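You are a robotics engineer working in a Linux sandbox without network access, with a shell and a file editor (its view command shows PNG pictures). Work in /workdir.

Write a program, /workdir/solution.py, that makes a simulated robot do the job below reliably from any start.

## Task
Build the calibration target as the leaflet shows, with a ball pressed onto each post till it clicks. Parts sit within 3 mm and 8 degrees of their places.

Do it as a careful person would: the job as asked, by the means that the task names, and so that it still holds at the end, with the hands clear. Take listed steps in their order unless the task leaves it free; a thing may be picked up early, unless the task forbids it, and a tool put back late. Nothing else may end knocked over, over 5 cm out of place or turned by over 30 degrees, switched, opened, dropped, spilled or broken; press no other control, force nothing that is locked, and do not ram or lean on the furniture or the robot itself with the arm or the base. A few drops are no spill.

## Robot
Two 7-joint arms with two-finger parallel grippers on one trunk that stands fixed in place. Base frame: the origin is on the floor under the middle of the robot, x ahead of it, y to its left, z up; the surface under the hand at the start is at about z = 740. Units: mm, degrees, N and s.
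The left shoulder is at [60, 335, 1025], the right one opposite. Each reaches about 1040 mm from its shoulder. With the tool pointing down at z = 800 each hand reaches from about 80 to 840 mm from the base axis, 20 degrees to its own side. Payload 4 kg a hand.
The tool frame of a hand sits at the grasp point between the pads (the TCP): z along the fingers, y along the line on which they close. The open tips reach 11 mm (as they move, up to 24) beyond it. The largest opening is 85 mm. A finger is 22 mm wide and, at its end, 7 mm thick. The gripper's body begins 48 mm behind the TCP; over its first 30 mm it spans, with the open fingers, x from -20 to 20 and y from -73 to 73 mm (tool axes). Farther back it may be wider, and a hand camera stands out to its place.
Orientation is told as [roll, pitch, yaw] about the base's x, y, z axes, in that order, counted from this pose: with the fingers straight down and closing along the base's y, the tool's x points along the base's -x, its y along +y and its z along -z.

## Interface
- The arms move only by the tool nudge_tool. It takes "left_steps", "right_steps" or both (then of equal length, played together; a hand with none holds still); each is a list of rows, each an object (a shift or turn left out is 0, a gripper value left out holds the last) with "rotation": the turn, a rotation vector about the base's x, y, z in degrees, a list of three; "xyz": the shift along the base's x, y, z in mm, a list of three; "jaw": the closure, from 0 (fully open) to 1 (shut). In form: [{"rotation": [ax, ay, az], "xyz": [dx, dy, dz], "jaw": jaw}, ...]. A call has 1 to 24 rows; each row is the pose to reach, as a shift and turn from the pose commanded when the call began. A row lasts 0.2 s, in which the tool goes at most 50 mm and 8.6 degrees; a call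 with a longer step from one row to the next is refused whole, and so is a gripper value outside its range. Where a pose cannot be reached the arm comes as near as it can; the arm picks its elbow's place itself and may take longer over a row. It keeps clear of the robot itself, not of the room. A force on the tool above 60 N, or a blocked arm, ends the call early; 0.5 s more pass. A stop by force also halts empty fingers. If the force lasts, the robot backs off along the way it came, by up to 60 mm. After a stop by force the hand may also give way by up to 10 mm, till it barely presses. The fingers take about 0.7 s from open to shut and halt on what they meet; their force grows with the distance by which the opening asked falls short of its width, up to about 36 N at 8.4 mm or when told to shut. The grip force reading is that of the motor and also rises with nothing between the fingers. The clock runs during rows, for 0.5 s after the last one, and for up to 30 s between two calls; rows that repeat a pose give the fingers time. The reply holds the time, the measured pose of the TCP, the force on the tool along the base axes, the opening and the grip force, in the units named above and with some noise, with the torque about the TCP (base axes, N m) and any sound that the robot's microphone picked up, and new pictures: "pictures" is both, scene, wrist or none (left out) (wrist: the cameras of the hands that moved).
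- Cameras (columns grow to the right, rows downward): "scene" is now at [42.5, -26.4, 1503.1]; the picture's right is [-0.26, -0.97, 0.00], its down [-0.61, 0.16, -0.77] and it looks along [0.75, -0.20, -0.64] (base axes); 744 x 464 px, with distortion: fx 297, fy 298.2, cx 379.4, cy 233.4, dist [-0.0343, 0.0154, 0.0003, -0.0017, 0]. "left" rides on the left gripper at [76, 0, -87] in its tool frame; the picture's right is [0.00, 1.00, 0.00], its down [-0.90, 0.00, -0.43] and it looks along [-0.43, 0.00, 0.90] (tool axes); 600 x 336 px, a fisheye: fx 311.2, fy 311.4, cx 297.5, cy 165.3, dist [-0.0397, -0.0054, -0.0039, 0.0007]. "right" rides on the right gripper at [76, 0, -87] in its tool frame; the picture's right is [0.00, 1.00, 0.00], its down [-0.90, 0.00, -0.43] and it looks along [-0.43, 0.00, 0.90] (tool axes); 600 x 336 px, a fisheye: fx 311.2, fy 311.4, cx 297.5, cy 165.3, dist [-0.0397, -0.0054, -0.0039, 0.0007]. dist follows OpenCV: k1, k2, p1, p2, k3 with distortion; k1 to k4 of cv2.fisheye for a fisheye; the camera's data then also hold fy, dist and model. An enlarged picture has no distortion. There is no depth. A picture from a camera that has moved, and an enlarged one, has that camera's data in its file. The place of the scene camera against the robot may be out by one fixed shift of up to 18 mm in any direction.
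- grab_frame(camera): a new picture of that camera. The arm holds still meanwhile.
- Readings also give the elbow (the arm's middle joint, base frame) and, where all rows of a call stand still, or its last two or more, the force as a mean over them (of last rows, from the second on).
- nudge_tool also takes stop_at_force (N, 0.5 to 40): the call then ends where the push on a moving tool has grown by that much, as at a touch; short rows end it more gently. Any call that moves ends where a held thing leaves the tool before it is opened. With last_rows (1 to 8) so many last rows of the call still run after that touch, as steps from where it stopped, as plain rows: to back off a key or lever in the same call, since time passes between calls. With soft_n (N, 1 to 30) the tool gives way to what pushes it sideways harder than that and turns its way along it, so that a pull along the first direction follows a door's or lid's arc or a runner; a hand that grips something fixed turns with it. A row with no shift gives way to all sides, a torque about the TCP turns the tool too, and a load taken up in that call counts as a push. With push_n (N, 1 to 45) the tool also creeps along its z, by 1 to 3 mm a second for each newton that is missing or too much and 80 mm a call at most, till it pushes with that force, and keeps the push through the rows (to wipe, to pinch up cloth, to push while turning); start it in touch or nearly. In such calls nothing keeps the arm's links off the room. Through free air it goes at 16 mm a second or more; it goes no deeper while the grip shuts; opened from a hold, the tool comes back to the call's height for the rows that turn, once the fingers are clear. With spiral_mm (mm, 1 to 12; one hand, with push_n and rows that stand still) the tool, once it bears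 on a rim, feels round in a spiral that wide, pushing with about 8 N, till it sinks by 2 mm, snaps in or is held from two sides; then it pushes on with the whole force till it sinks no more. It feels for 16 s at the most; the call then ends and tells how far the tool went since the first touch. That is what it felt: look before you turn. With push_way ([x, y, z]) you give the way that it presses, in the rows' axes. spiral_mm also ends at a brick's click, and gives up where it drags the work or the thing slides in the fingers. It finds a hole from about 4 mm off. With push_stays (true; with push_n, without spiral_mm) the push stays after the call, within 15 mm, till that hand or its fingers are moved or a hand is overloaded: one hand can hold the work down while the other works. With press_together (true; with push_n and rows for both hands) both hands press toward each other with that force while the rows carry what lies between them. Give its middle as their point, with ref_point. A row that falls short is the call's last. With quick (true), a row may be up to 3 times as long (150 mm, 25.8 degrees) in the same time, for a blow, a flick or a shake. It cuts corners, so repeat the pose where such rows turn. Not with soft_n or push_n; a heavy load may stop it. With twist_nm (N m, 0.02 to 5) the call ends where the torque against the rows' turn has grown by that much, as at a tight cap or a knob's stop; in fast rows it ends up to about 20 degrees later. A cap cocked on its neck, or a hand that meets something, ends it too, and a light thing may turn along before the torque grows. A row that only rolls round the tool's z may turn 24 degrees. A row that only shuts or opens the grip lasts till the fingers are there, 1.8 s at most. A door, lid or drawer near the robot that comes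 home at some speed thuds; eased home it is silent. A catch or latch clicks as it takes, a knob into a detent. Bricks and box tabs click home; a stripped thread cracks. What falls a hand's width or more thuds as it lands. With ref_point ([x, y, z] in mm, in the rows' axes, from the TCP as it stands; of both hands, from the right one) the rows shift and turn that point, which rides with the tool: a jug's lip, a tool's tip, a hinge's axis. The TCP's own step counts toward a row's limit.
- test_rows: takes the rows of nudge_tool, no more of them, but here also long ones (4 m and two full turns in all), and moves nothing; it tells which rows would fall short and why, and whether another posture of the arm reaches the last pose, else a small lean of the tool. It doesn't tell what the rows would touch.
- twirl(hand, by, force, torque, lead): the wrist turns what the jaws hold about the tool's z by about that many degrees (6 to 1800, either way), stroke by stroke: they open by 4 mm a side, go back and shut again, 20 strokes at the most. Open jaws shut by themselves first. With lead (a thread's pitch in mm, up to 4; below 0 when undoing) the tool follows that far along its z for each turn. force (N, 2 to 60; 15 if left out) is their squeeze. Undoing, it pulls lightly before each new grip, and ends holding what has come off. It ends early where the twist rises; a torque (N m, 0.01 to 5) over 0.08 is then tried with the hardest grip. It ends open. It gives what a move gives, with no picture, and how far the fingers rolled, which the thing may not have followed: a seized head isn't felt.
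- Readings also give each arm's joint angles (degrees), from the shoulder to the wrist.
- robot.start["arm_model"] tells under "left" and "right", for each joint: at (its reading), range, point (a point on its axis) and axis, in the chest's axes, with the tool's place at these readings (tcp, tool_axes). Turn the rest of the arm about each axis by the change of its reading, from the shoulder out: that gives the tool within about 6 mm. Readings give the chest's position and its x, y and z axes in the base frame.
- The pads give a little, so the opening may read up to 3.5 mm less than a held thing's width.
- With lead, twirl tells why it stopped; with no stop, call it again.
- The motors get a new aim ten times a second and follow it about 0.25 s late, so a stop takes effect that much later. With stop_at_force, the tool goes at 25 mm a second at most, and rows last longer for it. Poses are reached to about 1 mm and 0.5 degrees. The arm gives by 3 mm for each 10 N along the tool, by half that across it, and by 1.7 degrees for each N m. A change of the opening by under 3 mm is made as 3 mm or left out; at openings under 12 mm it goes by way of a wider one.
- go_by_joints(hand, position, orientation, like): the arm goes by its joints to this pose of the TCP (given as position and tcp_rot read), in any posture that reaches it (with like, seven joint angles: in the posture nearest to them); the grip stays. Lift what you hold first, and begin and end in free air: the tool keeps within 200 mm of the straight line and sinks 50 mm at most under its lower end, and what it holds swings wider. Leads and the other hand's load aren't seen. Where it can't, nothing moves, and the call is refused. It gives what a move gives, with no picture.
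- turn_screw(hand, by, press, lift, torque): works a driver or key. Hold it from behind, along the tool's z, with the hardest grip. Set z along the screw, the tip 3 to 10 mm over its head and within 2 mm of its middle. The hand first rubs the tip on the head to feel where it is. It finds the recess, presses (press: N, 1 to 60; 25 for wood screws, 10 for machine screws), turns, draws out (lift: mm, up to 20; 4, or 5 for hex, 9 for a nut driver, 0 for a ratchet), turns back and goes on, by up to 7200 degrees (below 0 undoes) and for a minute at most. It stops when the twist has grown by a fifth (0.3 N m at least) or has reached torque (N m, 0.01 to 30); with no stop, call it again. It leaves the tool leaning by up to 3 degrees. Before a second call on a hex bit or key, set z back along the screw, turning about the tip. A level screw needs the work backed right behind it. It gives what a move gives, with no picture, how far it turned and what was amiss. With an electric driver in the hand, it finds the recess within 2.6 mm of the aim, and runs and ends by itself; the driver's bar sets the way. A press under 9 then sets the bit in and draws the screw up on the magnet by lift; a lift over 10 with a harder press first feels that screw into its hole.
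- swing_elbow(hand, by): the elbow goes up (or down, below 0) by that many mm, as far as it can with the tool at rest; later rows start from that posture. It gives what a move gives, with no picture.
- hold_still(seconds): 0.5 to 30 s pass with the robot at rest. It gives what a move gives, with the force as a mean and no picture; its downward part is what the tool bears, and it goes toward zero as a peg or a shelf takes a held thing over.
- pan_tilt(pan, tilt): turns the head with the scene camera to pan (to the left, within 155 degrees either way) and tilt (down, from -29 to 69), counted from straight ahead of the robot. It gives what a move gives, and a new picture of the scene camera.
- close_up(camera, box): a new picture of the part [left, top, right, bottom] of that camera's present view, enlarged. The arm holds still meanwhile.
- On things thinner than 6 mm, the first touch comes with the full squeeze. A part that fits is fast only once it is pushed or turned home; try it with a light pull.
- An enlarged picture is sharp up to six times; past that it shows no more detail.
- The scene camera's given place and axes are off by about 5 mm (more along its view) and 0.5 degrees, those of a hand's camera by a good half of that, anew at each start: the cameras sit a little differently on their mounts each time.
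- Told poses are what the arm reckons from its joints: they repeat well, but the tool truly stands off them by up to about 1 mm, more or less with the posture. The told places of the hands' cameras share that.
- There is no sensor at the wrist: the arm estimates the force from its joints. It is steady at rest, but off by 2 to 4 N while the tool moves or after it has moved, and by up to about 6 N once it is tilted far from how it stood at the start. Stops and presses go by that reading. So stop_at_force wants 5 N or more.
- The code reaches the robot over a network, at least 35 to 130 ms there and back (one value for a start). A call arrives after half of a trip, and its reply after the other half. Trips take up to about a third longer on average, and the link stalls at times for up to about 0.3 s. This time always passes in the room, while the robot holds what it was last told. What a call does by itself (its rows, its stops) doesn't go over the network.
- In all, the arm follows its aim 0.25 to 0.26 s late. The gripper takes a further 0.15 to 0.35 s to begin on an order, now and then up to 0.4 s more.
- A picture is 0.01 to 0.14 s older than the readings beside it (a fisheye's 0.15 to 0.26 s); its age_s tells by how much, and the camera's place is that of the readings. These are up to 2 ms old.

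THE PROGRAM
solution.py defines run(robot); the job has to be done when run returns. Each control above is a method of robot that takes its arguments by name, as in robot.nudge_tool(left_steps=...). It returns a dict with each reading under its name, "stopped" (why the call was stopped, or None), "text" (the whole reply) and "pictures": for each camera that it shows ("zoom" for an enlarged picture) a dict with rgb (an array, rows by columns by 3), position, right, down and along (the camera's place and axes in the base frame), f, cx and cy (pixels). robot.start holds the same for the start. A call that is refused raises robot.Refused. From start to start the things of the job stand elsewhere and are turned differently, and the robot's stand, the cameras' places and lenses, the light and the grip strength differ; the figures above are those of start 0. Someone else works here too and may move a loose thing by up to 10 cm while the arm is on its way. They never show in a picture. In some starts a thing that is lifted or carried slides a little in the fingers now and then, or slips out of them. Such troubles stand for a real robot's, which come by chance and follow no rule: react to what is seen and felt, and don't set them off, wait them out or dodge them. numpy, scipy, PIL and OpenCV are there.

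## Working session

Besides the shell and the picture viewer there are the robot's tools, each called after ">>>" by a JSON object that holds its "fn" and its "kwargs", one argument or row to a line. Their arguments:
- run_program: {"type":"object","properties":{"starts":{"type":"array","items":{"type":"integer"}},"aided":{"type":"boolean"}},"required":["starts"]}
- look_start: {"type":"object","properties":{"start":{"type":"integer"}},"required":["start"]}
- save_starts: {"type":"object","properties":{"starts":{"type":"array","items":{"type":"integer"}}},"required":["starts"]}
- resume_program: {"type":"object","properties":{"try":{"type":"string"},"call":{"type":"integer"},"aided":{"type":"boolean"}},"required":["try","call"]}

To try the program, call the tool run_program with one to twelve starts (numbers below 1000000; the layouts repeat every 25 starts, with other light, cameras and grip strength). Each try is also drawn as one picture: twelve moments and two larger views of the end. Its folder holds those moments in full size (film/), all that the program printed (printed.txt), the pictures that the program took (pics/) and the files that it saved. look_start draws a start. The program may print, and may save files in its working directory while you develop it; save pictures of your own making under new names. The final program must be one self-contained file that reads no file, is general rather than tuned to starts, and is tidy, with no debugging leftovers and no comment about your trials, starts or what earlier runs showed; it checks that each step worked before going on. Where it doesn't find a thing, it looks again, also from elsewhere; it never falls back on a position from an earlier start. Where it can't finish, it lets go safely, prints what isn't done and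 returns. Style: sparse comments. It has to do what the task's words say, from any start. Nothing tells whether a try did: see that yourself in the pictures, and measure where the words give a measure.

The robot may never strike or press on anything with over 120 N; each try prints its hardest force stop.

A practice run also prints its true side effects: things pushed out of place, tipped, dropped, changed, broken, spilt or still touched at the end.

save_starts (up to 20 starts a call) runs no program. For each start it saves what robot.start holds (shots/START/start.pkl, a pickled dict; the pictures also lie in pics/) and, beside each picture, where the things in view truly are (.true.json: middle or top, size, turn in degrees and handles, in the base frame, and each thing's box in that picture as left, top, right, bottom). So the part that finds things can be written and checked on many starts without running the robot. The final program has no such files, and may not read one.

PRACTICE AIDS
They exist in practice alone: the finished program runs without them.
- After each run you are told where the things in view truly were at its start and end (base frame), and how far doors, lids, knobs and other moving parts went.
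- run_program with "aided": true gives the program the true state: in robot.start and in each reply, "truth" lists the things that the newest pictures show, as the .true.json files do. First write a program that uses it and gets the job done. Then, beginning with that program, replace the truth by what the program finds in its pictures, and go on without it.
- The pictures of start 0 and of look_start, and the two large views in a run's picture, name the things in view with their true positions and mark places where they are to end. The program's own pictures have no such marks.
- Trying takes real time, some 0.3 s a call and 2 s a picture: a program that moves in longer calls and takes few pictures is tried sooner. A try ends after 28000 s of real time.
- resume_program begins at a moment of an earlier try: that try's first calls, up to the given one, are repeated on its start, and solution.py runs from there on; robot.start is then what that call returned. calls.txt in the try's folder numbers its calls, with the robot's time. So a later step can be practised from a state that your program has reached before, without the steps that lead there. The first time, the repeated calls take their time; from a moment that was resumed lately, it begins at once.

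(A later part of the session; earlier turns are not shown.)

```bash
cd /workdir && cat src/50_plan.py
```

```text
# ---------------------------------------------------------------- planning

CEILING = TABLE + 130


class Thing:
    """A shape at a pose that may be off sideways by doubt (mm)."""

    def __init__(self, name, T, doubt=0.0):
        self.name, self.shape, self.T, self.doubt, self.seen_from = name, SHAPES[name], T, doubt, np.zeros(3)

    @property
    def middle(self):
        return place(self.T, self.shape.middle)

    @property
    def top(self):
        return place(self.T, self.shape.points)[:, 2].max()

    def box(self, margin):
        return place(self.T, corners(self.shape.points.min(0) - margin, self.shape.points.max(0) + margin))


class Relief:
    """A map of heights over the table."""
    CELL, CORNER, SIZE = 2.0, np.array([100.0, -850.0]), (550, 850)

    def __init__(self, things, ground=None):
        self.maps = {0: np.full(self.SIZE, TABLE, np.float32) if ground is None else ground.copy()}
        for thing in things:
            for solid in thing.shape.cover:
                self.add(solid, thing.T, thing.doubt)

    @classmethod
    def cells(cls, points):
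        index = np.clip(np.round((points[..., :2] - cls.CORNER) / cls.CELL).astype(int), 0, np.array(cls.SIZE) - 1)
        return index[..., 0], index[..., 1]

    def add(self, solid, T, doubt):
        points = place(T, solid.points)
        rows, columns = self.cells(np.array([points.min(0) - doubt - 2, points.max(0) + doubt + 2]))
        window = np.s_[rows[0]:rows[1] + 1, columns[0]:columns[1] + 1]
        xy = np.stack(np.mgrid[window], -1) * self.CELL + self.CORNER
        planes = solid.planes @ inv(T)
        under = planes[:, 2] < -1e-4
        z = -(xy @ planes[:, :2].T + planes[:, 3]) / np.where(under, planes[:, 2], np.maximum(planes[:, 2], 1e-6))
        top = z[..., ~under].min(-1)
        top = np.where(top >= z[..., under].max(-1), top, 0).astype(np.float32)
        self.maps[0][window] = np.maximum(self.maps[0][window], spread(top, doubt / self.CELL))

    def height(self, points, margin=0):
        if margin not in self.maps:
            self.maps[margin] = spread(self.maps[0], margin / self.CELL)
        return self.maps[margin][self.cells(points)]

    def rise(self, points, margin):
        """How far the points have to go up to clear all that lies within the margin beside them."""
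        return (self.height(points, margin) - points[..., 2]).max(-1)

    def hand_rise(self, T, opening, margin):
        pads, rest = hand_skin(opening)
        return np.maximum(self.rise(place(T, pads), margin) + 1.6, self.rise(place(T, rest), margin + 5) + 6)


class Grip:
    """Tool poses in a part's frame that close on it squarely, and the points of it that the pads may bear on."""

    def __init__(self, width, poses, touch, gap=GAP, cost=0.0):
        self.width, self.poses, self.touch, self.cost = width, poses, touch, cost
        self.opening = min(width + 2 * gap, FULL_OPENING)

    def hold(self, grasp):
        """How deep inside the pads' outline the part is touched, in mm."""
        q = place(inv(grasp), self.touch)
        return np.minimum(11 - np.abs(q[..., 0]), tip_depth(self.width) - q[..., 2]).max(-1)


def grasps(name, width, yaws, bite, slide=0.0):
    poses = []
    for lean in np.arange(-180, 180, 7.5):
        R = turn(Y * lean) @ DOWN
        droop = max(-bite * R[2, 2], 0) + 11 * abs(R[2, 0])
        if name == "ball":
            heights = [0.0] if abs(lean) < 70 else []
        elif name == "tile":
            heights = [POCKET_DEPTH + 2.2 + droop, 2.5 + droop] if abs(lean) <= 60 else [TILE_HEIGHT / 2]
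        else:
            heights = [max(FOOT_HEIGHT + 2.5 + droop, POSTS[name][0] - (30 if abs(lean) <= 60 else 42) + slide)] if abs(lean) < 160 else []
        for height in heights:
            poses.append(pose(R=turn(yaws[:, None] * Z)) @ pose(Z * height - R[:, 2] * (tip_depth(width) - bite), R))
    return np.concatenate(poses)


@functools.cache
def grips(name):
    """The usual way to hold a part, and those for tight spots."""
    if name == "ball":
        width, touch, yaws, bite = 2 * BALL_RADIUS, np.zeros((1, 3)), np.arange(0, 360, 7.5), 10.0
    elif name == "tile":
        touch = np.vstack([at_height(np.vstack([disc(7, 8), [0, 0]]), z) for z in (3, 9, 15)])
        width, yaws, bite = np.ptp(TILE_OUTLINE), np.arange(0, 360, 90), 4.0
    else:
        touch = np.arange(FOOT_HEIGHT + 3, POSTS[name][0] - PIN_LENGTH - 3)[:, None] * Z
        width, yaws, bite = 2 * SHAFT_RADIUS, np.r_[0:360:15, -5, 5, 175, 185], 7.0
    usual = grasps(name, width, yaws, bite)
    found = [Grip(width, usual, touch), Grip(width, usual, touch, 3.5, 4.0)]
    if name == "ball":
        found.append(Grip(width, np.concatenate([grasps(name, width, yaws, shallow) for shallow in (7.0, 4.5)]), touch, cost=1.0))
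    if name in POSTS:
        found.append(Grip(width, np.concatenate([grasps(name, width, yaws, bite, s) for s in (-22, 18)]), touch, 5.0, 4.0))
        length = POSTS[name][0]
        if length < FULL_OPENING - 8:
            ends = [pose(Z * length / 2, turn(Z * roll) @ turn(X * side)) @ pose([x, 0, bite - tip_depth(length)])
                    for roll in np.arange(0, 360, 5) for side in (90, -90) for x in (-6, -3, 0, 3, 6)]
            found.append(Grip(length, np.array(ends), Z[None] * length / 2))
    return found


def lean_of(T):
    return angle(T[..., :3, 2], -Z)


def aloft(T, points):
    """Tool poses raised till these points of the tool's frame are all above the ceiling."""
    return shifted(T, np.maximum(CEILING - place(T, points)[..., 2].min(-1), 30)[..., None] * Z)


def strain(arm, T, lift=0.0):
    """A cost that grows near the arm's limits, at these poses and above them."""
    ease = np.minimum(arm.ease(T), arm.ease(shifted(T, np.multiply.outer(lift, Z))) + 5)
    cost = np.where(ease > 6, (np.maximum(28 - ease, 0) / 12) ** 2, np.inf)
    for failed in arm.unreached:
        cost += 8 * ((np.linalg.norm(T[..., :2, 3] - failed[:2, 3], axis=-1) < 70) & (twist(T, failed) < 30))
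    return cost


def crowding(relief, T, opening):
    """A cost for the hand at these poses that grows as things come near it."""
    return sum(np.where(relief.hand_rise(T, opening, margin) > 0.5, cost, 0) for margin, cost in ((2, np.inf), (4, 2.0), (8, 0.7), (14, 0.3)))


Plan = collections.namedtuple("Plan", "cost arm grip grasp goal")


def free_grasps(part, relief, arms):
    """The grasps that can be had on a part where it lies: arm, grip, tool poses in the part's frame and their costs."""
    frame, options = part.T, []
    if part.name == "ball":
        frame = pose(part.T[:3, 3], turn(Z * np.degrees(np.arctan2(part.T[1, 2], part.T[0, 2]))))
    elif part.name in POSTS:
        frame = turned(part.T, [np.degrees(np.arctan2(part.T[2, 1], part.T[2, 0]))])[0]
    for grip in grips(part.name):
        picks = frame @ grip.poses
        picks = picks[(np.abs(picks[:, 2, 1]) < (0.5 if part.name == "tile" else 0.14)) & (lean_of(picks) < 68)]
        picks = picks[np.max([arm.ease(picks) for arm in arms], 0) > 3]
        picks = shifted(picks, np.maximum(relief.hand_rise(picks, grip.opening, 2), 0)[:, None] * Z)
        picks = picks[grip.hold(inv(part.T) @ picks) > 2.4]
        found = inv(part.T) @ picks
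        cost = crowding(relief, picks, grip.opening) + np.maximum(6.5 - grip.hold(found), 0) * 0.6 + (lean_of(picks) / 35) ** 2
        cost += grip.cost + np.where(np.abs(found[:, 2, 1]) > 0.75, 4, 0)
        if part.name in POSTS:
            cost += np.maximum(25 - angle(place(found, CAMERA_MOUNT[:3, 3][None])[:, 0] - part.shape.middle, Z), 0) / 12
        options += [(arm, grip, found, cost + strain(arm, picks, CEILING - TABLE)) for arm in arms]
    return options


def best_plan(part, options, goals, goal_costs, relief, most_lean):
    """The cheapest way to take a part to one of the goal poses in one of these grasps, if there is one."""
    best = None
    for arm, grip, held, held_costs in options:
        worthwhile = held_costs < (best.cost if best else np.inf)
        held, held_costs = held[worthwhile], held_costs[worthwhile]
        upward = np.einsum("gk,hkj->hgj", goals[:, 2, :3], held[:, :3, :3])
        lean = np.degrees(np.arccos(np.clip(-upward[..., 2], -1, 1)))
        i, j = np.nonzero((lean <= most_lean) & (np.abs(upward[..., 1]) < 0.14))
        cost = held_costs[i] + np.broadcast_to(goal_costs, len(goals))[j] + (lean[i, j] / 25) ** 2
        order = np.argsort(cost)[:30000]
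        puts = goals[j[order]] @ held[i[order]]
        cost = cost[order] + strain(arm, puts, np.maximum(CEILING - goals[j[order], 2, 3], 40))
        cost += np.abs(arm.roll(puts) - arm.roll(part.T @ held)[i[order]]) / 150
        ranked = np.argsort(cost)[:min(np.isfinite(cost).sum(), 3000)]
        for first in range(0, len(ranked), 100):
            batch = ranked[first:first + 100]
            if best and cost[batch[0]] > best.cost:
                break
            total = cost[batch] + crowding(relief, puts[batch], min(grip.width + 2 * GAP, FULL_OPENING))
            if total.min() < (best.cost if best else np.inf):
                k = order[batch[total.argmin()]]
                best = Plan(total.min(), arm, grip, held[i[k]], goals[j[k]])
    return best


def righting_cost(part, poses, relief, arms):
    """About what it would cost to take a tipped part at these poses, leaning toward its foot."""
    foot = unit(-poses[:, :3, 2] * [1, 1, 0])
    lean = np.minimum(tilt(poses) / 2 + 8, 56)[:, None]
    R = turn(np.cross(foot, Z) * lean) @ turn(np.degrees(np.arctan2(foot[:, 1], foot[:, 0]))[:, None] * Z) @ DOWN
    picks = pose(place(poses, part.shape.middle[None])[:, 0] - 18 * R[:, :, 2] + 10 * Z, R)
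    return np.min([strain(arm, T, CEILING - TABLE) + crowding(relief, T, 40) for arm in arms for T in turned(picks, (0, 180))], 0)


def resting_places(part, relief, arms):
    """Poses on free spots of the table from which a part is easier to take than now, and their costs."""
    spots = at_height(np.mgrid[380:621:30, -450:451:30].reshape(2, -1).T, TABLE)
    cost = np.linalg.norm(spots - part.middle, axis=1) / 400 + np.abs(spots[:, 0] - 450) / 150
    cost += sum(np.where(relief.height(spots, margin) > TABLE, fine, 0) for margin, fine in ((50, np.inf), (70, 1), (90, 0.5)))
    chosen = []
    while len(chosen) < 6 and np.isfinite(cost.min()):
        chosen.append((spots[cost.argmin()], cost.min()))
        cost[np.linalg.norm(spots - chosen[-1][0], axis=1) < 110] = np.inf
    if not chosen:
        raise Trouble("there is no room on the table")
    lies = [(np.eye(3), 0.0)]
    if tilt(part.T) > 35:
        axis = unit(np.cross(part.T[:3, 2], Z))
        lies.append((part.T[:3, :3], 17.0))
        if part.name == "ball":
            lies += [(turn(axis * (tilt(part.T) - left)) @ part.T[:3, :3], fine) for left, fine in ((10, 2.0), (20, 5.0), (100, 9.0))
                     if left < tilt(part.T) - 20]
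    goals, costs = [], []
    for (R, fine), (spot, spot_cost) in itertools.product(lies, chosen):
        poses = pose(R=turn(np.arange(0, 360, 15)[:, None] * Z) @ R)
        offset = place(poses, part.shape.middle[None])[:, 0] * [1, 1, 0] + Z * (part.shape.body @ R[2]).min()
        goals.append(shifted(poses, spot - offset))
        costs.append(fine + spot_cost + (2 * righting_cost(part, goals[-1], relief, arms) if fine > 6 else np.zeros(len(poses))))
    goals, costs = np.concatenate(goals), np.concatenate(costs)
    unchanged = (np.linalg.norm(goals[:, :3, 3] - part.T[:3, 3], axis=1) < 50) & (twist(goals, part.T) < 30)
    return goals[~unchanged], costs[~unchanged]


ATTITUDES = np.array([R @ turn(Z * (yaw - heading(R))) @ DOWN for R in leaning((15, 30), 45) for yaw in range(0, 360, 15)])


def fingertips_on(point, R):
    """Tool poses that put the lowest edge of the shut fingertips on a point."""
    toe = np.clip(-50 * R[..., 2, :] * [1, 1, 0], [-5, -2, 0], [5, 2, 0]) + Z * (tip_depth(0) - 6)
    return pose(point + Z * 6 - (R @ toe[..., None])[..., 0], R)


def drag_shifts(part, around, arms):
    """Free shifts of a low part along the table, with costs that tell how hard it is to grip after them."""
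    body = place(part.T, skin(part.shape.cover, 5.0))
    ways = unit(at_height(disc(1, 24), 0)) @ turn(Z * np.degrees(np.arctan2(part.T[1, 2], part.T[0, 2]))).T
    if part.name == "blue":
        ways = ways[::6]
    room = cv2.distanceTransform((around.maps[0] < body[:, 2].min() + 3).astype(np.uint8), cv2.DIST_L2, 3) * Relief.CELL
    touching, found = (room[Relief.cells(body)] == 0).mean(), []
    for length in (15, 30, 50, 75, 105, 140):
        left = room[Relief.cells(body + np.linspace(0.1, 1, 10)[:, None, None, None] * length * ways[:, None])]
        clear = (left == 0).mean(-1).max(0) <= touching
        ways, left = ways[clear], np.minimum(left[-1, clear], 30).mean(-1)
        for k in np.argsort(-left)[:8]:
            moved = Thing(part.name, shifted(part.T, length * ways[k]), 1.0)
            options = free_grasps(moved, Relief([moved], around.maps[0]), arms)
            cost = min(costs.min(initial=25) for *_, costs in options)
            found.append((cost + (30 - left[k]) / 6 + abs(moved.middle[0] - 450) / 60 + length / 60, length * ways[k]))
    return sorted(found, key=lambda item: item[0])


def best_drag(part, relief, arms):
    """An arm, a pose of its shut fingertips on top of a low part, and a stroke that draws the part into the open."""
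    tops = part.middle[None]
    if part.name == "blue":
        tops = np.vstack([tops, place(part.T, Z[None] * FOOT_HEIGHT / 2)])
    tops = np.c_[tops[:, :2], Relief([part]).height(tops)]
    soles = np.where(np.abs(ATTITUDES[:, 2, :2]) < 0.1, [5, 7], 0)
    best = np.inf, None
    for shift_cost, shift in drag_shifts(part, relief, arms):
        way, length = unit(shift), np.linalg.norm(shift)
        rolls = part.name == "ball" or (part.name == "blue" and abs(way @ part.T[:3, 2]) < 0.5)
        grasp = np.sum(np.abs(way @ ATTITUDES[:, :, :2]) * soles, 1) + 4
        for top, offset in itertools.product(tops, (0, -3, 3, 6) if rolls else (0, -3, 3)):
            if shift_cost > best[0]:
                return best[1]
            # A part that rolls goes half as far as the fingertips, and only till they leave its top.
            gain = np.clip(offset + grasp, 0.1, length) if rolls else np.full(len(grasp), length)
            starts = fingertips_on(top - offset * (way if rolls else np.cross(Z, way)), ATTITUDES)
            strokes = (1 + rolls) * gain[:, None] * way
            poses = np.array([shifted(starts, strokes * s) for s in np.linspace(0, 1, 5)])
            cost = shift_cost + length / gain / 2 + (lean_of(starts) / 20) ** 2 + np.where(rolls & (offset > grasp), np.inf, abs(offset) / 6)
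            for arm in arms:
                total = cost + strain(arm, poses[::4], CEILING - TABLE).max(0)
                hopeful = np.argsort(total)[:min(np.sum(total < best[0]), 60)]
                total = total[hopeful] + sum(np.where(relief.hand_rise(poses[:, hopeful], 0, margin).max(0) > 0, fine, 0)
                                             for margin, fine in ((0, np.inf), (2, 4), (4, 1)))
                if total.min(initial=np.inf) < best[0]:
                    best = total.min(), (arm, starts[hopeful[total.argmin()]], strokes[hopeful[total.argmin()]])
    if best[1] is None:
        raise Trouble(f"the {part.name} part can be neither gripped nor drawn out")
    return best[1]


def viewpoints(arm, point, distance, sights, relief, most_slant=42):
    """Tool poses that show a point at these angles (aside, and toward the fingers) from the tool's z: poses, lines of sight, costs."""
    rays = np.concatenate([ATTITUDES @ turn(Y * -pitch) @ turn(X * aside) @ Z for aside, pitch in sights])
    R = np.tile(ATTITUDES, (len(sights), 1, 1))
    R, rays = R[angle(rays, -Z) < most_slant], rays[angle(rays, -Z) < most_slant]
    T = pose(point - R @ CAMERA_MOUNT[:3, 3], R)
    points = np.vstack(hand_skin(FULL_OPENING))[::5]
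    away = np.maximum((CEILING + 5 - place(T, points)[..., 2].min(-1)) / -rays[:, 2], distance)
    T = shifted(T, -rays * away[:, None])
    cost = strain(arm, T) + (lean_of(T) / 25) ** 2 + (away - distance) / 100 + np.linalg.norm(T[:, :3, 3] - arm.pose[:3, 3], axis=1) / 1500
    cost += np.where(relief.rise(point - rays[:, None] * np.arange(25, 260, 4)[:, None], 4) > 0, 3, 0)
    cost[relief.rise(place(T, points), 26) > -15] = np.inf
    best = np.argsort(cost)[:np.isfinite(cost).sum()]
    return T[best], rays[best], cost[best]


def two_sides(arm, point, relief):
    """A cost, and two tool poses that show a point from well apart."""
    T, rays, cost = (found[:300] for found in viewpoints(arm, point, 200, [(-28, 14), (28, 14), (0, 8), (0, 38)], relief))
    if not len(T):
        return np.inf, T
    apart = angle(rays[:, None], rays)
    total = cost[:, None] + cost + (np.maximum(55 - apart, 0) / 10) ** 2 + twist(T[:, None], T) / 60
    return total.min(), T[list(np.unravel_index(total.argmin(), total.shape))]


def four_sides(arm, point, relief):
    """A cost, and tool poses that show a point slantwise from all round."""
    T, rays, cost = viewpoints(arm, point, 200, [(-43, 26), (43, 26), (-28, 24), (28, 24), (0, 38), (0, 46)], relief, 62)
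    if not len(T):
        return np.inf, T
    total = cost + (angle(at_height(ngon(4, 1.1, 45), -1)[:, None], rays) / 10) ** 2
    return total.min(1).sum(), T[np.unique(total.argmin(1))]


def route(arm, goal, relief, level, step):
    """Tool poses to the goal: up till hand and load are above the level, across, and down."""
    start = arm.pose
    points = np.vstack(hand_skin(round(arm.opening)) + ((place(arm.held, arm.part.shape.points),) if arm.part else ()))
    for back in (0, 70, 140, 220):
        for lift in (0, 25, 50, 75, 105, 150):
            ends = [shifted(T, Z * max(level + lift - place(T, points)[:, 2].min(), 0)) for T in (start, goal)]
            inner = [arm.drawn_in(T, back) for T in ends]
            ends = [arm.drawn_in(T, 0) for T in ends]
            poses = arm.path(start, [ends[0], inner[0], inner[1], ends[1], goal], step)
            swept = place(np.concatenate([between(a, b, step=15, step_turn=4) for a, b in zip([start, *poses], poses)]), points)
            sideways = np.minimum(*(np.linalg.norm((swept - place(T, points))[..., :2], axis=-1).max(-1) for T in (start, goal)))
            low = np.where(sideways > 12, level - 12 - swept[..., 2].min(-1), 0).max()
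            blocked = max(np.where(sideways > 12, relief.rise(swept, 6) + 5, 0).max(), np.where(sideways > 60, relief.rise(swept, 26) + 10, 0).max())
            if max(low, blocked) <= 0 and arm.ease(poses, roll=False).min() > -2:
                return poses
    raise Trouble(f"no free way for the {arm.name} hand")
```

```bash
cd /workdir && cat src/60_survey.py
```

```text
# ---------------------------------------------------------------- finding things

def mosaic(pictures, T):
    """One view from enlarged pictures of one camera."""
    f = pictures[0]["f"]
    centres = np.array([[p["cx"], p["cy"]] for p in pictures]) * [[f / p["f"]] for p in pictures]
    sizes = np.array([p["rgb"].shape[1::-1] for p in pictures]) * [[f / p["f"]] for p in pictures]
    centre = centres.max(0)
    size = (centre - centres + sizes).max(0).astype(int)
    rgb = np.zeros((size[1], size[0], 3), np.uint8)
    for p, own in zip(pictures, centres):
        warp = np.c_[np.eye(2) * f / p["f"], centre - own + (f / p["f"] - 1) / 2]
        cv2.warpAffine(p["rgb"], warp, size, rgb, cv2.INTER_LINEAR, cv2.BORDER_TRANSPARENT)
    return View({"rgb": rgb, "f": f, "cx": centre[0], "cy": centre[1]}, T)


def overhead(view, level, cell=3.0, size=(460, 300)):
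    """The picture as it would look from far above, if all lay at that level."""
    far = 1e5
    T = pose([650, 0, level + far], np.array([-Y, -X, -Z]).T)
    top = View({"rgb": np.zeros((size[1], size[0], 3)), "f": far / cell, "cx": size[0] / 2, "cy": size[1] / 2}, T)
    grid = np.stack(np.meshgrid(*map(np.arange, size)), -1)
    top.rgb = view.sample(view.project(top.on_level(grid, level)), cv2.GaussianBlur(view.rgb, (0, 0), 1.0))
    return top


def sweep(view, outline, level, yaws, count):
    """The likeliest places of a level outline anywhere on the table."""
    top = overhead(view, level)
    shape = Shape("outline", [], [Solid(corners([-1, -1, -1], [1, 1, 1]))], outline)
    found = [vote for yaw in yaws for vote in votes(top, shape, pose([650, 0, level], turn(Z * yaw)), 560, 4)]
    best = []
    for _, T in sorted(found, key=lambda vote: -vote[0]):
        if len(best) < count and all(np.linalg.norm(T[:3, 3] - other[:3, 3]) > 60 for other in best):
            best.append(T)
    return best


def fixture(view, name, starts, radius, reaches=(7, 4, 2, 1)):
    """The share of edge found for the best fit of a thing that stands level, and that thing."""
    shape = SHAPES[name]
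    starts = [moved for T in starts for moved in level_slides(view, shape, T, radius, 2)]
    T, share, _ = best_fit([view], shape, starts, [20, 20, 0.01, 0.002, 0.002, 5], reaches=reaches)
    return share, Thing(name, T)


def plate_places(view):
    outline = [drawn(rectangle(*PLATE_SIZE), 0, 8, PLAIN), drawn(rectangle(46, 46), 0, 6, PLAIN)]
    outline += [drawn(disc(10, 8) + post[3], 0, 9, PLAIN) for post in POSTS.values()]
    return sweep(view, joined(outline), TABLE + PLATE_HEIGHT, np.arange(0, 180, 4), 4)


def board_places(view):
    outline = drawn(rectangle(BOARD_SIZE, BOARD_SIZE), 0, 10, PLAIN)
    return [shifted(T, -Z * BOARD_HEIGHT) for T in sweep(view, outline, TABLE + BOARD_HEIGHT, np.arange(0, 90, 3), 4)]


def find_leaflet(view):
    outline = drawn(np.array([[220.0, 60], [-220, 60], [-210, 0], [210, 0]]), 0, 8, PLAIN)
    outline = tuple(column[outline[0][:, 1] < 59] for column in outline)
    _, rough = fixture(view, "leaflet", sweep(view, outline, TABLE, np.arange(-135, -44, 2), 6), 30)
    return fixture(view, "leaflet", [rough.T @ pose(Y * y) for y in (-20, -15, -10, -5, 0, 5)], 1, (2, 1, 1))


def register(view, things):
    """The pose of the camera that best puts these things where the picture shows them."""
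    edges = [(thing.T, *thing.shape.edges(place(inv(thing.T), view.eye))) for thing in things]
    lines = joined([(place(T, points), along @ T[:3, :3].T, out @ T[:3, :3].T, kind) for T, points, along, out, kind in edges])
    group = Shape("group", [], [Solid(lines[0])], lines)
    starts = [slides(view, group, pose(view.T[:3, 2] * depth), 45, 1)[0] for depth in range(-24, 25, 12)]
    T, share, _ = best_fit([view], group, starts, [20, 20, 20, 1, 1, 1], reaches=(6, 4, 2, 1))
    return inv(T) @ view.T, share


def balance(view, relief):
    """Gains that give the bare table in this view its usual colour."""
    points = at_height(np.mgrid[330:800:12, -550:550:12].reshape(2, -1).T, TABLE)
    pixels = view.project(points)
    pixels = pixels[view.inside(pixels) & (relief.height(points, 26) <= TABLE) & ~view.hidden(points)]
    return WOOD / np.median(view.sample(pixels[None])[0], 0) if len(pixels) > 20 else np.ones(3)


def foreign(view, known):
    """Where the view shows large things other than the table and those that are known."""
    tint = np.log(cv2.GaussianBlur(view.rgb, (0, 0), 1.5) + 8) - np.log(WOOD + 8)
    plain = (np.abs(tint[..., 0] - tint[..., 2]) < 0.16) & (np.abs(tint[..., 0] - tint[..., 1]) < 0.09)
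    size = 32 * view.scale(view.aim)
    return spread(1 - spread((plain | (spread(known, 4) > 0)).astype(np.uint8), size), size + 2)


def hull_of(view, mask):
    """A map of how high the things in the mask, or beyond the view, may stand."""
    xy = np.stack(np.mgrid[:Relief.SIZE[0]:5, :Relief.SIZE[1]:5], -1) * Relief.CELL + Relief.CORNER + 4
    standing, ground = xy[..., 0] > 300, np.full(xy.shape[:2], TABLE, np.float32)
    for z in np.arange(TABLE, TABLE + 270, 15):
        pixels = view.project(np.dstack([xy, np.full(xy.shape[:2], z)]))
        standing &= (view.sample(pixels, mask) > 0) | ~view.inside(pixels)
        ground[standing] = z + 15
    return ground.repeat(5, 0).repeat(5, 1)


def set_down(view, name, T, supports):
    """The pose moved along the line of sight till the part rests on the table or on a support."""
    shape, options = SHAPES[name], []
    drop = T[2, 3] - place(T, shape.body)[:, 2].min()
    for level in (TABLE + PLATE_HEIGHT, TABLE + BOARD_HEIGHT, TABLE):
        options.append(lowered(view, shape, T, level + drop))
        body = place(options[-1], shape.body)
        if supports.height(body[body[:, 2] < level + 1.5].mean(0)) >= level - 1:
            break
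    return options[-1]


def outline_match(view, share, shape, T, radius):
    """Slides a shape's silhouette over an image of how well the colour suits. Gives the score and the shifted pose."""
    middle = place(T, shape.middle)
    shrink = min(1.0, 1.2 / view.scale(middle))
    key = shape.name, round(shrink, 1)
    if key not in view.memory:
        view.memory[key] = np.pad(cv2.resize(share, None, fx=key[1], fy=key[1], interpolation=cv2.INTER_AREA) - 0.3, 200)
    scale = view.scale(middle) * key[1]
    pixels = [(view.project(place(T, solid.points)) + 0.5) * key[1] + 199.5 for solid in shape.solids[:2]]
    low, high = np.floor(np.vstack(pixels).min(0)).astype(int), np.ceil(np.vstack(pixels).max(0)).astype(int) + 1
    span = int(radius * scale) + 1
    if low.min() < span or np.any(high + span > view.memory[key].shape[::-1]):
        return 0.0, T
    mask = np.zeros((high - low)[::-1], np.uint8)
    for p in pixels:
        cv2.fillConvexPoly(mask, cv2.convexHull(np.round((p - low) * 8).astype(np.int32)), 1, shift=3)
    window = view.memory[key][low[1] - span:high[1] + span, low[0] - span:high[0] + span]
    _, score, _, best = cv2.minMaxLoc(cv2.matchTemplate(window, mask.astype(np.float32), cv2.TM_CCORR))
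    return score / scale ** 2, shifted(T, view.T[:3, :2] @ (np.array(best) - span) / scale)


def meeting(views, points):
    """The point nearest to the lines of sight through these points."""
    across = [np.eye(3) - np.outer(ray, ray) for ray in (unit(p - view.eye) for view, p in zip(views, points))]
    return np.linalg.solve(sum(across) + 1e-3 * np.eye(3), sum(A @ p for A, p in zip(across, points)) + 1e-3 * np.mean(points, 0))


def fit_post(views, shares, name, middle, supports, radius):
    """Poses that the post near middle may have, with their share of edge found, the likeliest first."""
    shape, (_, foot, symmetry, _) = SHAPES[name], POSTS[name]
    flat_down = turn(Z * -np.degrees(np.arctan2(*(foot[0] + foot[1])[::-1])))
    rough = []
    for R in leaning((90, 72, 108) + ((50, 25) if len(views) > 1 else ()), 12) @ flat_down:
        T = pose(middle - R @ shape.middle, R)
        scores, poses = zip(*(outline_match(view, share, shape, T, radius) for view, share in zip(views, shares)))
        T = pose(meeting(views, [place(moved, shape.middle) for moved in poses]) - R @ shape.middle, R)
        rough.append((sum(scores), set_down(views[0], name, T, supports) if len(views) == 1 else T))
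    best = rough[:1]
    for score, T in sorted(rough, key=lambda found: -found[0]):
        if len(best) < 4 and all(angle(T[:3, 2], other[:3, 2]) > 40 for _, other in best):
            best.append((score, T))
    top = max(score for score, _ in best)
    found = []
    for score, T in best:
        if score >= top - 0.25 * abs(top):
            upright = tilt(T) < 1
            slack = [4, 4, 4 if len(views) > 1 else 0.2] + ([0.3, 0.3, 15] if upright else [8, 8, 8])
            for _ in range(1 if upright else 2):
                T, share, _ = best_fit(views, shape, turned(T, np.arange(0, symmetry, 20 if upright else 30)), slack)
            found.append((share + 0.5 * score / max(top, 1) + 0.03 * upright, T, share))
    return [item[1:] for item in sorted(found, key=lambda item: -item[0])]


def colour_patches(view, name, free, level):
    """Patches that suit a post in colour and size: how well each pixel does, and their middle at that level."""
    share = colour_share(name, view.rgb) * free
    count, labels, stats, centres = cv2.connectedComponentsWithStats(spread((share > 0.5).astype(np.uint8), 2))
    for k in sorted(range(1, count), key=lambda k: -stats[k, 4])[:4]:
        middle = view.on_level(centres[k], level)
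        if 120 < stats[k, 4] / view.scale(middle) ** 2 < 3500:
            yield np.where(free, share * (labels == k), 0.3).astype(np.float32), middle


def find_post(view, name, free, supports):
    """Things that may be this post, with their scores."""
    found = []
    for own, middle in colour_patches(view, name, free, TABLE + 25):
        view.memory = {}
        # A standing post looks much like one that lies pointing away; standing is the safer guess.
        for T, edge in fit_post([view], [own], name, middle, supports, 25)[:2]:
            found.append((edge + 0.1 * (tilt(T) < 5), Thing(name, T, 5.0 if tilt(T) < 5 else 7.0)))
    return found


def bright_spots(view, free, radius, count):
    """Pixels in the middle of whitish patches of about that radius (mm)."""
    white = np.log(view.rgb.min(-1) + 8)
    size = radius * view.scale(view.aim)
    return peaks((cv2.GaussianBlur(white, (0, 0), 0.45 * size) - cv2.GaussianBlur(white, (0, 0), 1.3 * size)) * free, 0.8 * size, count)


def pallor(view, centre):
    """How white a ball at this place looks, from 0 to 1."""
    across = swing(Z, view.eye - centre)[:, :2]
    rgb = view.sample(view.project(centre + np.vstack([disc(r, 12) for r in (3, 7, 10.5)]) @ across.T)[None])[0] + 8
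    return np.mean((rgb.min(1) > 0.72 * rgb.max(1)) & (rgb.min(1) > 0.55 * rgb.max()) & (rgb.max() > 1.05 * WOOD[0]))


def find_balls(view, free, supports):
    shape, found = SHAPES["ball"], []
    for pixel in bright_spots(view, free, BALL_RADIUS, 24):
        T = set_down(view, "ball", pose(view.on_level(pixel, TABLE + BALL_FLAT)), supports)
        T, share, _ = best_fit([view], shape, level_slides(view, shape, T, 8, 2), [5, 5, 0.1, 0.01, 0.01, 0.01], reaches=(3, 1.5))
        found.append((share * pallor(view, T[:3, 3]), Thing("ball", set_down(view, "ball", T, supports), 3.0)))
    return distinct(found, 20)


def hole_contrast(view, centre, frames):
    """How clearly a dark hole shows in a ball that is turned in these ways."""
    marks = at_height(np.vstack([disc(1.8, 8), disc(5.0, 12)]), -BALL_FLAT)
    grey = view.sample(view.project(place(pose(centre, frames), marks)), np.log(view.rgb.mean(-1) + 8))
    facing = np.sum(-frames[:, :, 2] * unit(view.eye - centre + BALL_FLAT * frames[:, :, 2]), -1)
    contrast = np.percentile(grey[:, 8:], 20, axis=1) - grey[:, :8].mean(1)
    return np.where(facing > 0.12, np.minimum(contrast, 0.5) - 0.08, 0)


def outline_cut(view, centre, frames):
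    """How much better the outline suits a ball that is turned in these ways, with its flat, than a whole sphere."""
    sight, radii = unit(view.eye - centre), np.arange(11.0, 15.5, 0.1)
    out = unit(at_height(disc(1, 120), 0)) @ swing(Z, sight).T
    profile = cv2.blur(view.sample(view.project(centre + out[:, None] * radii[:, None])), (1, 3))
    contrast = np.linalg.norm(np.gradient(profile, axis=1), axis=-1) / (np.linalg.norm(profile, axis=-1) + 40)
    strength = cv2.dilate(contrast / (contrast.max(1, keepdims=True) + 0.01), np.ones((1, 3)))
    across, along = -frames[:, :, 2] @ out.T, np.abs(frames[:, :, 2] @ sight)[:, None]
    dip = np.arccos(np.minimum(BALL_FLAT / BALL_RADIUS / np.hypot(across, along), 1)) - np.arctan2(along, across)
    radius = BALL_RADIUS * np.cos(np.maximum(dip, 0))
    cut, whole = (strength[np.arange(len(out)), np.searchsorted(radii, r - 0.05)] for r in (radius, BALL_RADIUS))
    return 0.05 * np.sum((cut - whole) * np.clip(BALL_RADIUS - radius - 0.3, 0, 0.7), 1)


def fit_ball(views, middle):
    """The pose of the ball that lies near middle, and its share of edge found."""
    shape, slack = SHAPES["ball"], [4, 4, 4, 0.01, 0.01, 0.01]
    fits = [best_fit([view], shape, slides(view, shape, pose(middle), 16, 3), slack, reaches=(3, 1.5, 0.7, 0.4)) for view in views]
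    clear = [(view, T[:3, 3]) for view, (T, share, _) in zip(views, fits) if share > 0.5]
    while True:
        if len(clear) < 2:
            return pose(middle), 0.0
        centre = meeting(*zip(*clear))
        apart = [np.linalg.norm(np.cross(centre - seen, unit(seen - view.eye))) for view, seen in clear]
        if max(apart) < 3.5:
            break
        del clear[np.argmax(apart)]
    frames = np.array(leaning(range(36, 181, 4), 4))
    signs = sum(hole_contrast(view, seen, frames) + outline_cut(view, seen, frames) for view, seen in clear)
    note("flat", [round(f[1], 2) for f in fits], "apart", np.round(apart, 1), signs.max().round(2), tilt(frames[signs.argmax()]).round(), centre)
    return pose(centre, frames[signs.argmax()] if signs.max() > 0.06 else None), max(share for _, share, _ in fits)


def distinct(found, distance):
    best = []
    for score, thing in sorted(found, key=lambda item: -item[0]):
        if all(np.linalg.norm(thing.middle - other.middle) > distance for _, other in best):
            best.append((score, thing))
    return best


def chequers(views, poses):
    """How clearly the tile's pattern shows at these poses."""
    cells = SQUARE * (np.mgrid[0:4, 0:4].reshape(2, -1).T[1:] - 1.5)
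    black = (np.abs(cells[:, None] - BLACK_SQUARES).sum(-1) < 1).any(1)
    total = 0
    for view in views:
        grey = view.sample(view.project(place(poses, at_height(cells, TILE_HEIGHT))), np.log(view.rgb.mean(-1) + 8))
        total += grey[:, ~black].mean(1) - grey[:, black].mean(1) - grey[:, ~black].std(1) - grey[:, black].std(1)
    return total / len(views)


def tile_poses(views, tops):
    """The poses that best explain the pattern with the middle of its face near one of these points."""
    turns = np.array([swing(Z, R[:, 2]) @ turn(Z * yaw) for R in leaning((20,), 45) for yaw in range(0, 360, 10)])
    found = []
    for top in tops:
        poses = pose(top - TILE_HEIGHT * turns[:, :, 2], turns)
        score = chequers(views, poses)
        found += [(score[k], poses[k]) for k in np.argsort(-score)[:2]]
    return [T for _, T in sorted(found, key=lambda item: -item[0])]


def pattern_spots(view, free, count):
    """Pixels amid small black squares on white."""
    grey = np.log(view.rgb.max(-1) + 8)
    size = SQUARE * view.scale(view.aim)
    dark = np.clip(-spread(-spread(grey, 0.9 * size), 0.9 * size) - grey - 0.5, 0, 0.6) * free
    return peaks(cv2.GaussianBlur(dark, (0, 0), 1.2 * size), 2 * size, count)


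def find_tile(view, free, supports):
    shape, found = SHAPES["tile"], []
    offsets = at_height(np.mgrid[-9:10:3, -9:10:3].reshape(2, -1).T, 0)
    for pixel in pattern_spots(view, free, 3):
        poses = [set_down(view, "tile", T, supports) for T in tile_poses([view], view.on_level(pixel, TABLE + 24) + offsets)[:3]]
        T, share, _ = best_fit([view], shape, poses, [4, 4, 1, 10, 10, 8], reaches=(3, 2, 1))
        found.append((share, Thing("tile", T, 3.0)))
    return distinct(found, 30)


def fit_tile(views, T):
    """The pose of the tile that lies near T, and its share of edge found."""
    shape, face = SHAPES["tile"], Z * TILE_HEIGHT
    alone = [best_fit([view], shape, slides(view, shape, T, 18), [5, 5, 5, 8, 8, 8])[0] for view in views]
    middle = meeting(views, [place(seen, face) for seen in alone])
    starts = [T] + [shifted(seen, middle - place(seen, face)) for seen in [T] + alone] + tile_poses(views, [middle])
    return best_fit(views, shape, starts, [4, 4, 4, 8, 8, 8])[:2]


FINDERS = {"tile": find_tile, "ball": find_balls}


def presence(view, thing):
    """How well the view's colours suit a part at its pose, from 0 to 1."""
    if thing.name == "ball":
        return pallor(view, thing.middle)
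    if thing.name == "tile":
        return float(chequers([view], shifted(thing.T, at_height(np.mgrid[-3:4, -3:4].reshape(2, -1).T, 0))).max())
    axis = place(thing.T, np.arange(SOCKET_DEPTH + 2, POSTS[thing.name][0] - PIN_LENGTH)[:, None] * Z)
    return 1.5 * np.mean(colour_share(thing.name, view.sample(view.project(axis)[None])) > 0.3)


def rested(shape, T):
    """A measured pose, made to stand exactly on its support where it nearly does."""
    if tilt(T) < 3:
        T = pose(T[:3, 3], swing(T[:3, 2], Z) @ T[:3, :3])
    body = place(T, shape.body)
    levels = TABLE + np.array([0, BOARD_HEIGHT, PLATE_HEIGHT]) - body[:, 2].min()
    sunk = levels[np.abs(levels).argmin()]
    return shifted(T, Z * sunk) if abs(sunk) < 2.5 and tilt(T) < 3 else T


def sits_at(part, goal):
    off = inv(goal) @ part.T
    return np.linalg.norm(place(off, part.shape.middle) - part.shape.middle) < 2.5 and tilt(off) < 4 and \
        (part.name in ("ball", "blue") or abs(heading(off)) < 7)


def gripped(part, T):
    """A part's pose in the tool's frame after the pads have centred and squared it."""
    R = T[:3, :3]
    k = np.abs(R[1]).argmax()
    if part.name == "tile" or (part.name in POSTS and k == 2):
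        R = swing(R[:, k] * np.sign(R[1, k]), Y) @ R
    elif part.name in POSTS:
        R = swing(R[:, 2], R[:, 2] * [1, 0, 1]) @ R
    middle = place(T, part.shape.middle) * [1, 0, 1]
    return pose(middle - R @ part.shape.middle, R)
```

```bash
cd /workdir && cat src/70_bench.py
```

```text
# ---------------------------------------------------------------- keeping track of the bench

SEATS = ("tile", "blue", "green", "yellow", "red", "red ball", "yellow ball", "green ball", "blue ball")


def part_for(seat):
    return seat.split()[-1]


def seat_poses(seat):
    """The poses on the plate at which a part sits in that seat."""
    if seat == "tile":
        return pose(-Z * POCKET_DEPTH)[None]
    length, _, symmetry, socket = POSTS[seat.split()[0]]
    height, step = (length - PIN_LENGTH + BALL_FLAT, 15) if part_for(seat) == "ball" else (0, symmetry)
    return pose([*socket, height - SOCKET_DEPTH], turn(np.arange(0, 360, step)[:, None] * Z))


def level_fit(view, thing, radius, twist=4.0):
    """Refits a thing at its height and tilt. Gives its pose, the share of edge found and the number of edge points."""
    starts = [thing.T] + level_slides(view, thing.shape, thing.T, radius, 2)
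    return best_fit([view], thing.shape, starts, [4, 4, 0.3, 0.01, 0.01, 0.01 if thing.name == "ball" else twist], reaches=(3, 1.5, 0.8, 0.5))


class Bench:
    """What is known of the things on the table, and the looks and moves that keep it up to date."""

    def __init__(self, robot):
        self.link = Link(robot)
        self.arms = [Arm(self.link, name) for name in HANDS]
        self.plate = self.leaflet = self.ground = None
        self.boards, self.loose, self.seated, self.attempts, self.phantoms = [], [], {}, [], []
        self.scene_fix = np.eye(4)

    def supports(self):
        return [self.plate] * bool(self.plate) + self.boards

    def mounted(self):
        return [Thing(part_for(seat), self.plate.T @ T) for seat, T in self.seated.items()]

    def things(self):
        return self.supports() + [self.leaflet] * bool(self.leaflet) + self.mounted() + self.loose

    def relief(self, *without):
        return Relief([thing for thing in self.things() if thing not in without], self.ground)

    def wanted(self, name):
        """How many of these parts have to lie loose."""
        held = sum(arm.part.name == name for arm in self.arms if arm.part)
        return sum(part_for(seat) == name and seat not in self.seated for seat in SEATS) - held

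    def go(self, arm, goal, level=CEILING):
        """Moves one hand through free air, with the other one out of its way."""
        for other in self.arms:
            if other is not arm and goal is not arm.rest:
                self.park(other)
        for attempt in range(3):
            awry = arm.twisted and not arm.part and attempt < 2
            if arm.is_at(goal) and not awry:
                return
            if awry or attempt == 2:
                self.regain(arm)
            way = route(arm, goal, self.relief(), level, 20.0 if arm.part else 40.0)
            if arm.follow(way):
                raise Trouble(f"the {arm.name} hand was stopped on its way")
            arm.settle()
            note("go", arm.name, attempt, len(way), arm.is_at(goal), (arm.posture(arm.pose)[1] - arm.reading("elbow")[2]).round())
            arm.raise_elbow()
        if not arm.is_at(goal):
            arm.unreached.append(goal)
            raise Trouble(f"the {arm.name} hand cannot get there")

    def regain(self, arm):
        """Takes an arm out of an awkward posture."""
        for _ in range(4):
            arm.follow(route(arm, arm.rest, self.relief(), CEILING + 100, 30.0))
            if arm.pose[2, 3] > CEILING + 90:
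                note("jump", arm.name, arm.pose[:3, 3], arm.reading("joint angles"))
                return arm.jump(arm.rest)
            self.link("swing_elbow", hand=arm.name, by=-40.0)

    def park(self, arm):
        self.go(arm, arm.rest)

    def scene(self, pan=0.0, down=51.0):
        """The head's view, with the hands out of it."""
        for arm in self.arms:
            self.park(arm)
        if np.abs(np.subtract(self.link.readings["head pan, tilt"], [pan, down])).max() > 0.5:
            self.link("pan_tilt", pan=pan, tilt=down)
        lens, tiles = self.link.robot.start["pictures"]["scene"], []
        for side in itertools.product((-1, 1), repeat=2):
            middle = [lens["cx"], lens["cy"]] + lens["f"] * np.multiply(side, [0.375, 0.22])
            half = lens["f"] * np.array([0.385, 0.24])
            box = np.clip(np.r_[middle - half, middle + half], 0, lens["rgb"].shape[1::-1] * 2)
            tiles.append(self.link("close_up", camera="scene", box=box.tolist())["pictures"]["zoom"])
        view = mosaic(tiles, told_pose(tiles[0]) @ self.scene_fix)
        view.rgb *= balance(view, self.relief())
        return view

    def screened(self, view, subject):
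        """The view, knowing which things may hide the subject."""
        things = [thing for thing in self.things() if thing not in self.loose or subject not in self.supports()]
        things = [thing for thing in things if np.linalg.norm(thing.middle - subject.middle) > 3 and thing not in self.boards]
        view.screens += [(solid, thing.T) for thing in things for solid in thing.shape.cover]
        view.screens += [(solid, arm.pose @ arm.held) for arm in self.arms if arm.part and arm.part is not subject for solid in arm.part.shape.cover]
        return view

    def look(self, arm, thing, margin):
        return self.screened(arm.look(thing.box(margin)), thing)

    def overview(self, point, radius, arms=None):
        """Goes to see a piece of the table from above. Gives the arm and its view."""
        relief = self.relief()
        options = [(arm, *viewpoints(arm, point, 1.9 * radius, [(0, 22)], relief)) for arm in arms or self.arms]
        arm, T, _, _ = min(options, key=lambda option: option[3].min(initial=np.inf))
        if not len(T):
            raise Trouble("no hand can look there")
        self.go(arm, T[0])
        return arm, arm.look(point + at_height(disc(radius, 8), 0))

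    def prepare(self, view):
        """Calibrates the cameras and measures the things that lie under the parts."""
        self.leaflet = find_leaflet(view)[1]
        self.leaflet.doubt = 30.0
        for arm in self.arms:
            self.calibrate(arm)
        self.find_plate(view)
        self.find_boards(view)
        T, share = register(view, self.supports())
        note("register", round(share, 2), T[:3, 3] - view.eye)
        self.scene_fix = inv(view.T) @ T
        view.T = T
        share, self.leaflet = find_leaflet(view)
        note("leaflet", round(share, 2), show(self.leaflet.T))

    def calibrate(self, arm):
        arm.set_opening(FULL_OPENING)
        results = []
        for x, y, yaw in ((380, 220, 90), (380, 360, 110), (420, 120, 60), (340, 420, 20)):
            self.go(arm, pose([x, y * arm.side, CEILING + 60], turn(Z * yaw * arm.side) @ DOWN))
            results.append(arm.calibrate())
            note("calibrate", arm.name, round(results[-1][0], 2), results[-1][1][:3, 3])
            if results[-1][0] > 0.7:
                break
        arm.mount = max(results, key=lambda result: result[0])[1]
        gains = balance(arm.look(place(arm.pose, corners([-50, -70, 150], [70, 70, 150]))), self.relief())
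        arm.gains = gains / gains.mean()
        note("gains", arm.gains)

    def find_plate(self, scene):
        for rough in plate_places(scene):
            _, view = self.overview(rough[:3, 3], 150)
            share, plate = fixture(view, "plate", turned(rough, (-3, 3, 177, 183)), 45)
            note("plate", round(share, 2), show(plate.T))
            if share > 0.4:
                self.plate = plate
                return
        raise Trouble("the plate is not to be seen")

    def find_boards(self, scene):
        self.boards = []
        for rough in board_places(scene):
            names = [name for name in BOARDS if name not in [board.name for board in self.boards]]
            if names and np.linalg.norm(rough[:2, 3] - self.plate.T[:2, 3]) > 130:
                _, view = self.overview(rough[:3, 3], 175)
                fits = [fixture(view, name, turned(rough, range(0, 360, 90)), 45) for name in names]
                share, board = max(fits, key=lambda found: found[0])
                note("board", [round(f[0], 2) for f in fits], board.name, show(board.T))
                self.boards += [board] * int(share > 0.4)

    def survey(self):
        """Brings all up to date from the head's view."""
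        view = self.scene()
        if self.ground is None:
            self.prepare(view)
        self.loose = []
        if not self.stays(view, self.plate):
            self.find_plate(view)
        if not all([self.stays(view, board) for board in self.boards]):
            self.find_boards(view)
        if not self.stays(view, self.leaflet):
            self.leaflet = find_leaflet(view)[1]
        for seat, thing in zip(list(self.seated), self.mounted()):
            note("seated", seat, round(presence(view, thing), 2))
            if presence(view, thing) < 0.25:
                del self.seated[seat]
        self.ground = hull_of(view, self.spot(view))

    def stays(self, scene, thing):
        scene.screens = []
        T, share, _ = fit([self.screened(scene, thing)], thing.shape, thing.T, [3, 3, 0.01, 0.002, 0.002, 1], reaches=(3, 2, 1))
        scene.screens = []
        note("stays", thing.name, round(share, 2), (T[:3, 3] - thing.T[:3, 3]).round(1))
        return share > 0.35 and np.abs(place(T, thing.shape.points) - place(thing.T, thing.shape.points)).max() < 6

    def spot(self, view):
        """Adds the loose parts that the view shows. Gives the mask of foreign things."""
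        def cover(things, mask):
            for thing in things:
                view.silhouette(thing.shape.cover, thing.T, mask)
            return mask

        taken = cover([self.leaflet] + self.mounted() + self.loose, np.zeros(view.rgb.shape[:2], np.uint8))
        strange = foreign(view, cover(self.supports(), taken.copy()))
        level = view.on_level(np.stack(np.meshgrid(*map(np.arange, taken.shape[::-1])), -1), TABLE + 25)
        taken |= strange | (np.abs(level[..., 0] - 640) > 400) | (np.abs(level[..., 1]) > 800)
        for solid, T in view.screens:
            view.silhouette([solid], T, taken)
        supports = Relief(self.supports())
        for name in ("tile", *POSTS, "ball"):
            missing = self.wanted(name) - sum(thing.name == name for thing in self.loose)
            if missing > 0:
                free = 1 - spread(taken, 1)
                found = find_post(view, name, free, supports) if name in POSTS else FINDERS[name](view, free, supports)
                found = [(score - 0.25 * self.refuted(thing, view), thing) for score, thing in found
                         if free[cover([thing], np.zeros_like(free)) > 0].sum() > 0.4 * cover([thing], np.zeros_like(free)).sum()]
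                found.sort(key=lambda item: -item[0])
                note("spot", name, [(round(score, 2), thing.middle.round().tolist(), round(tilt(thing.T))) for score, thing in found[:missing + 1]])
                new = [thing for score, thing in found if score > {"tile": 0.4, "ball": 0.3}.get(name, 0.1)][:missing]
                for thing in new:
                    thing.seen_from = view.eye
                self.loose += new
                cover(new, taken)
        return strange

    def refuted(self, thing, view):
        """How often a closer look has found nothing where this view seems to show a thing."""
        return sum(other.name == thing.name and np.linalg.norm(other.middle - thing.middle) < 20
                   and np.linalg.norm(other.seen_from - view.eye) < 80 for other in self.phantoms)

    def tried(self, part):
        """How often work on such a part has begun at this place."""
        return sum(name == part.name and np.linalg.norm(middle - part.middle) < 20 for name, middle in self.attempts)

    def search(self, name):
        """The loose parts of that name. If none is known, it looks from elsewhere."""
        heads = [(35.0, 45.0), (-35.0, 45.0)]
        spots = [np.array([x, y, TABLE]) for y in (0, 280, -280, 560, -560) for x in (740, 450)]
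        while not any(thing.name == name for thing in self.loose):
            if heads:
                self.spot(self.scene(*heads.pop(0)))
            elif spots:
                _, view = self.overview(spots.pop(0), 190)
                view.rgb *= balance(view, self.relief())
                self.spot(view)
            else:
                raise Lost(f"no {name} part is to be found")
        return [thing for thing in self.loose if thing.name == name]

    def sighting(self, arm, part):
        """A point on the hand camera's line of sight to a loose part."""
        if part.name not in POSTS:
            return part.middle
        view = arm.look_round(part.middle, 115)
        free = 1 - view.silhouette(self.leaflet.shape.cover, self.leaflet.T)
        points = [middle for _, middle in colour_patches(view, part.name, free, part.middle[2])]
        return min(points, key=lambda point: np.linalg.norm(point - part.middle), default=part.middle)

    def inspect(self, part):
        """Measures a loose part from several sides."""
        relief, sides = self.relief(), four_sides if part.name == "ball" else two_sides
        arm, _, stations = min(((arm, *sides(arm, part.middle, relief)) for arm in self.arms), key=lambda option: option[1])
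        if not len(stations):
            raise Trouble(f"no hand can look at the {part.name} part")
        views, points, radius = [], [], np.linalg.norm(part.shape.points - part.shape.middle, axis=1).max() + 16
        for T in sorted(stations, key=lambda T: abs(arm.roll(T) - arm.reading("joint angles")[6])):
            self.go(arm, T)
            points.append(self.sighting(arm, part))
            views.append(self.screened(arm.look_round(points[-1], radius), part))
        if part.name == "ball":
            T, share = fit_ball(views, part.middle)
        elif part.name == "tile":
            T, share = fit_tile(views, part.T)
        else:
            T, share = fit_post(views, [colour_share(part.name, view.rgb) for view in views], part.name, meeting(views, points), None, 22)[0]
        note("inspect", part.name, arm.name, round(share, 2), show(T), "was", show(part.T), "aim", (np.array(points) - place(T, part.shape.middle)).round().tolist())
        if share < 0.3:
            self.phantoms.append(part)
            raise Trouble(f"the {part.name} part is not where it seemed")
        part.T, part.doubt = rested(part.shape, T), 0.0
```

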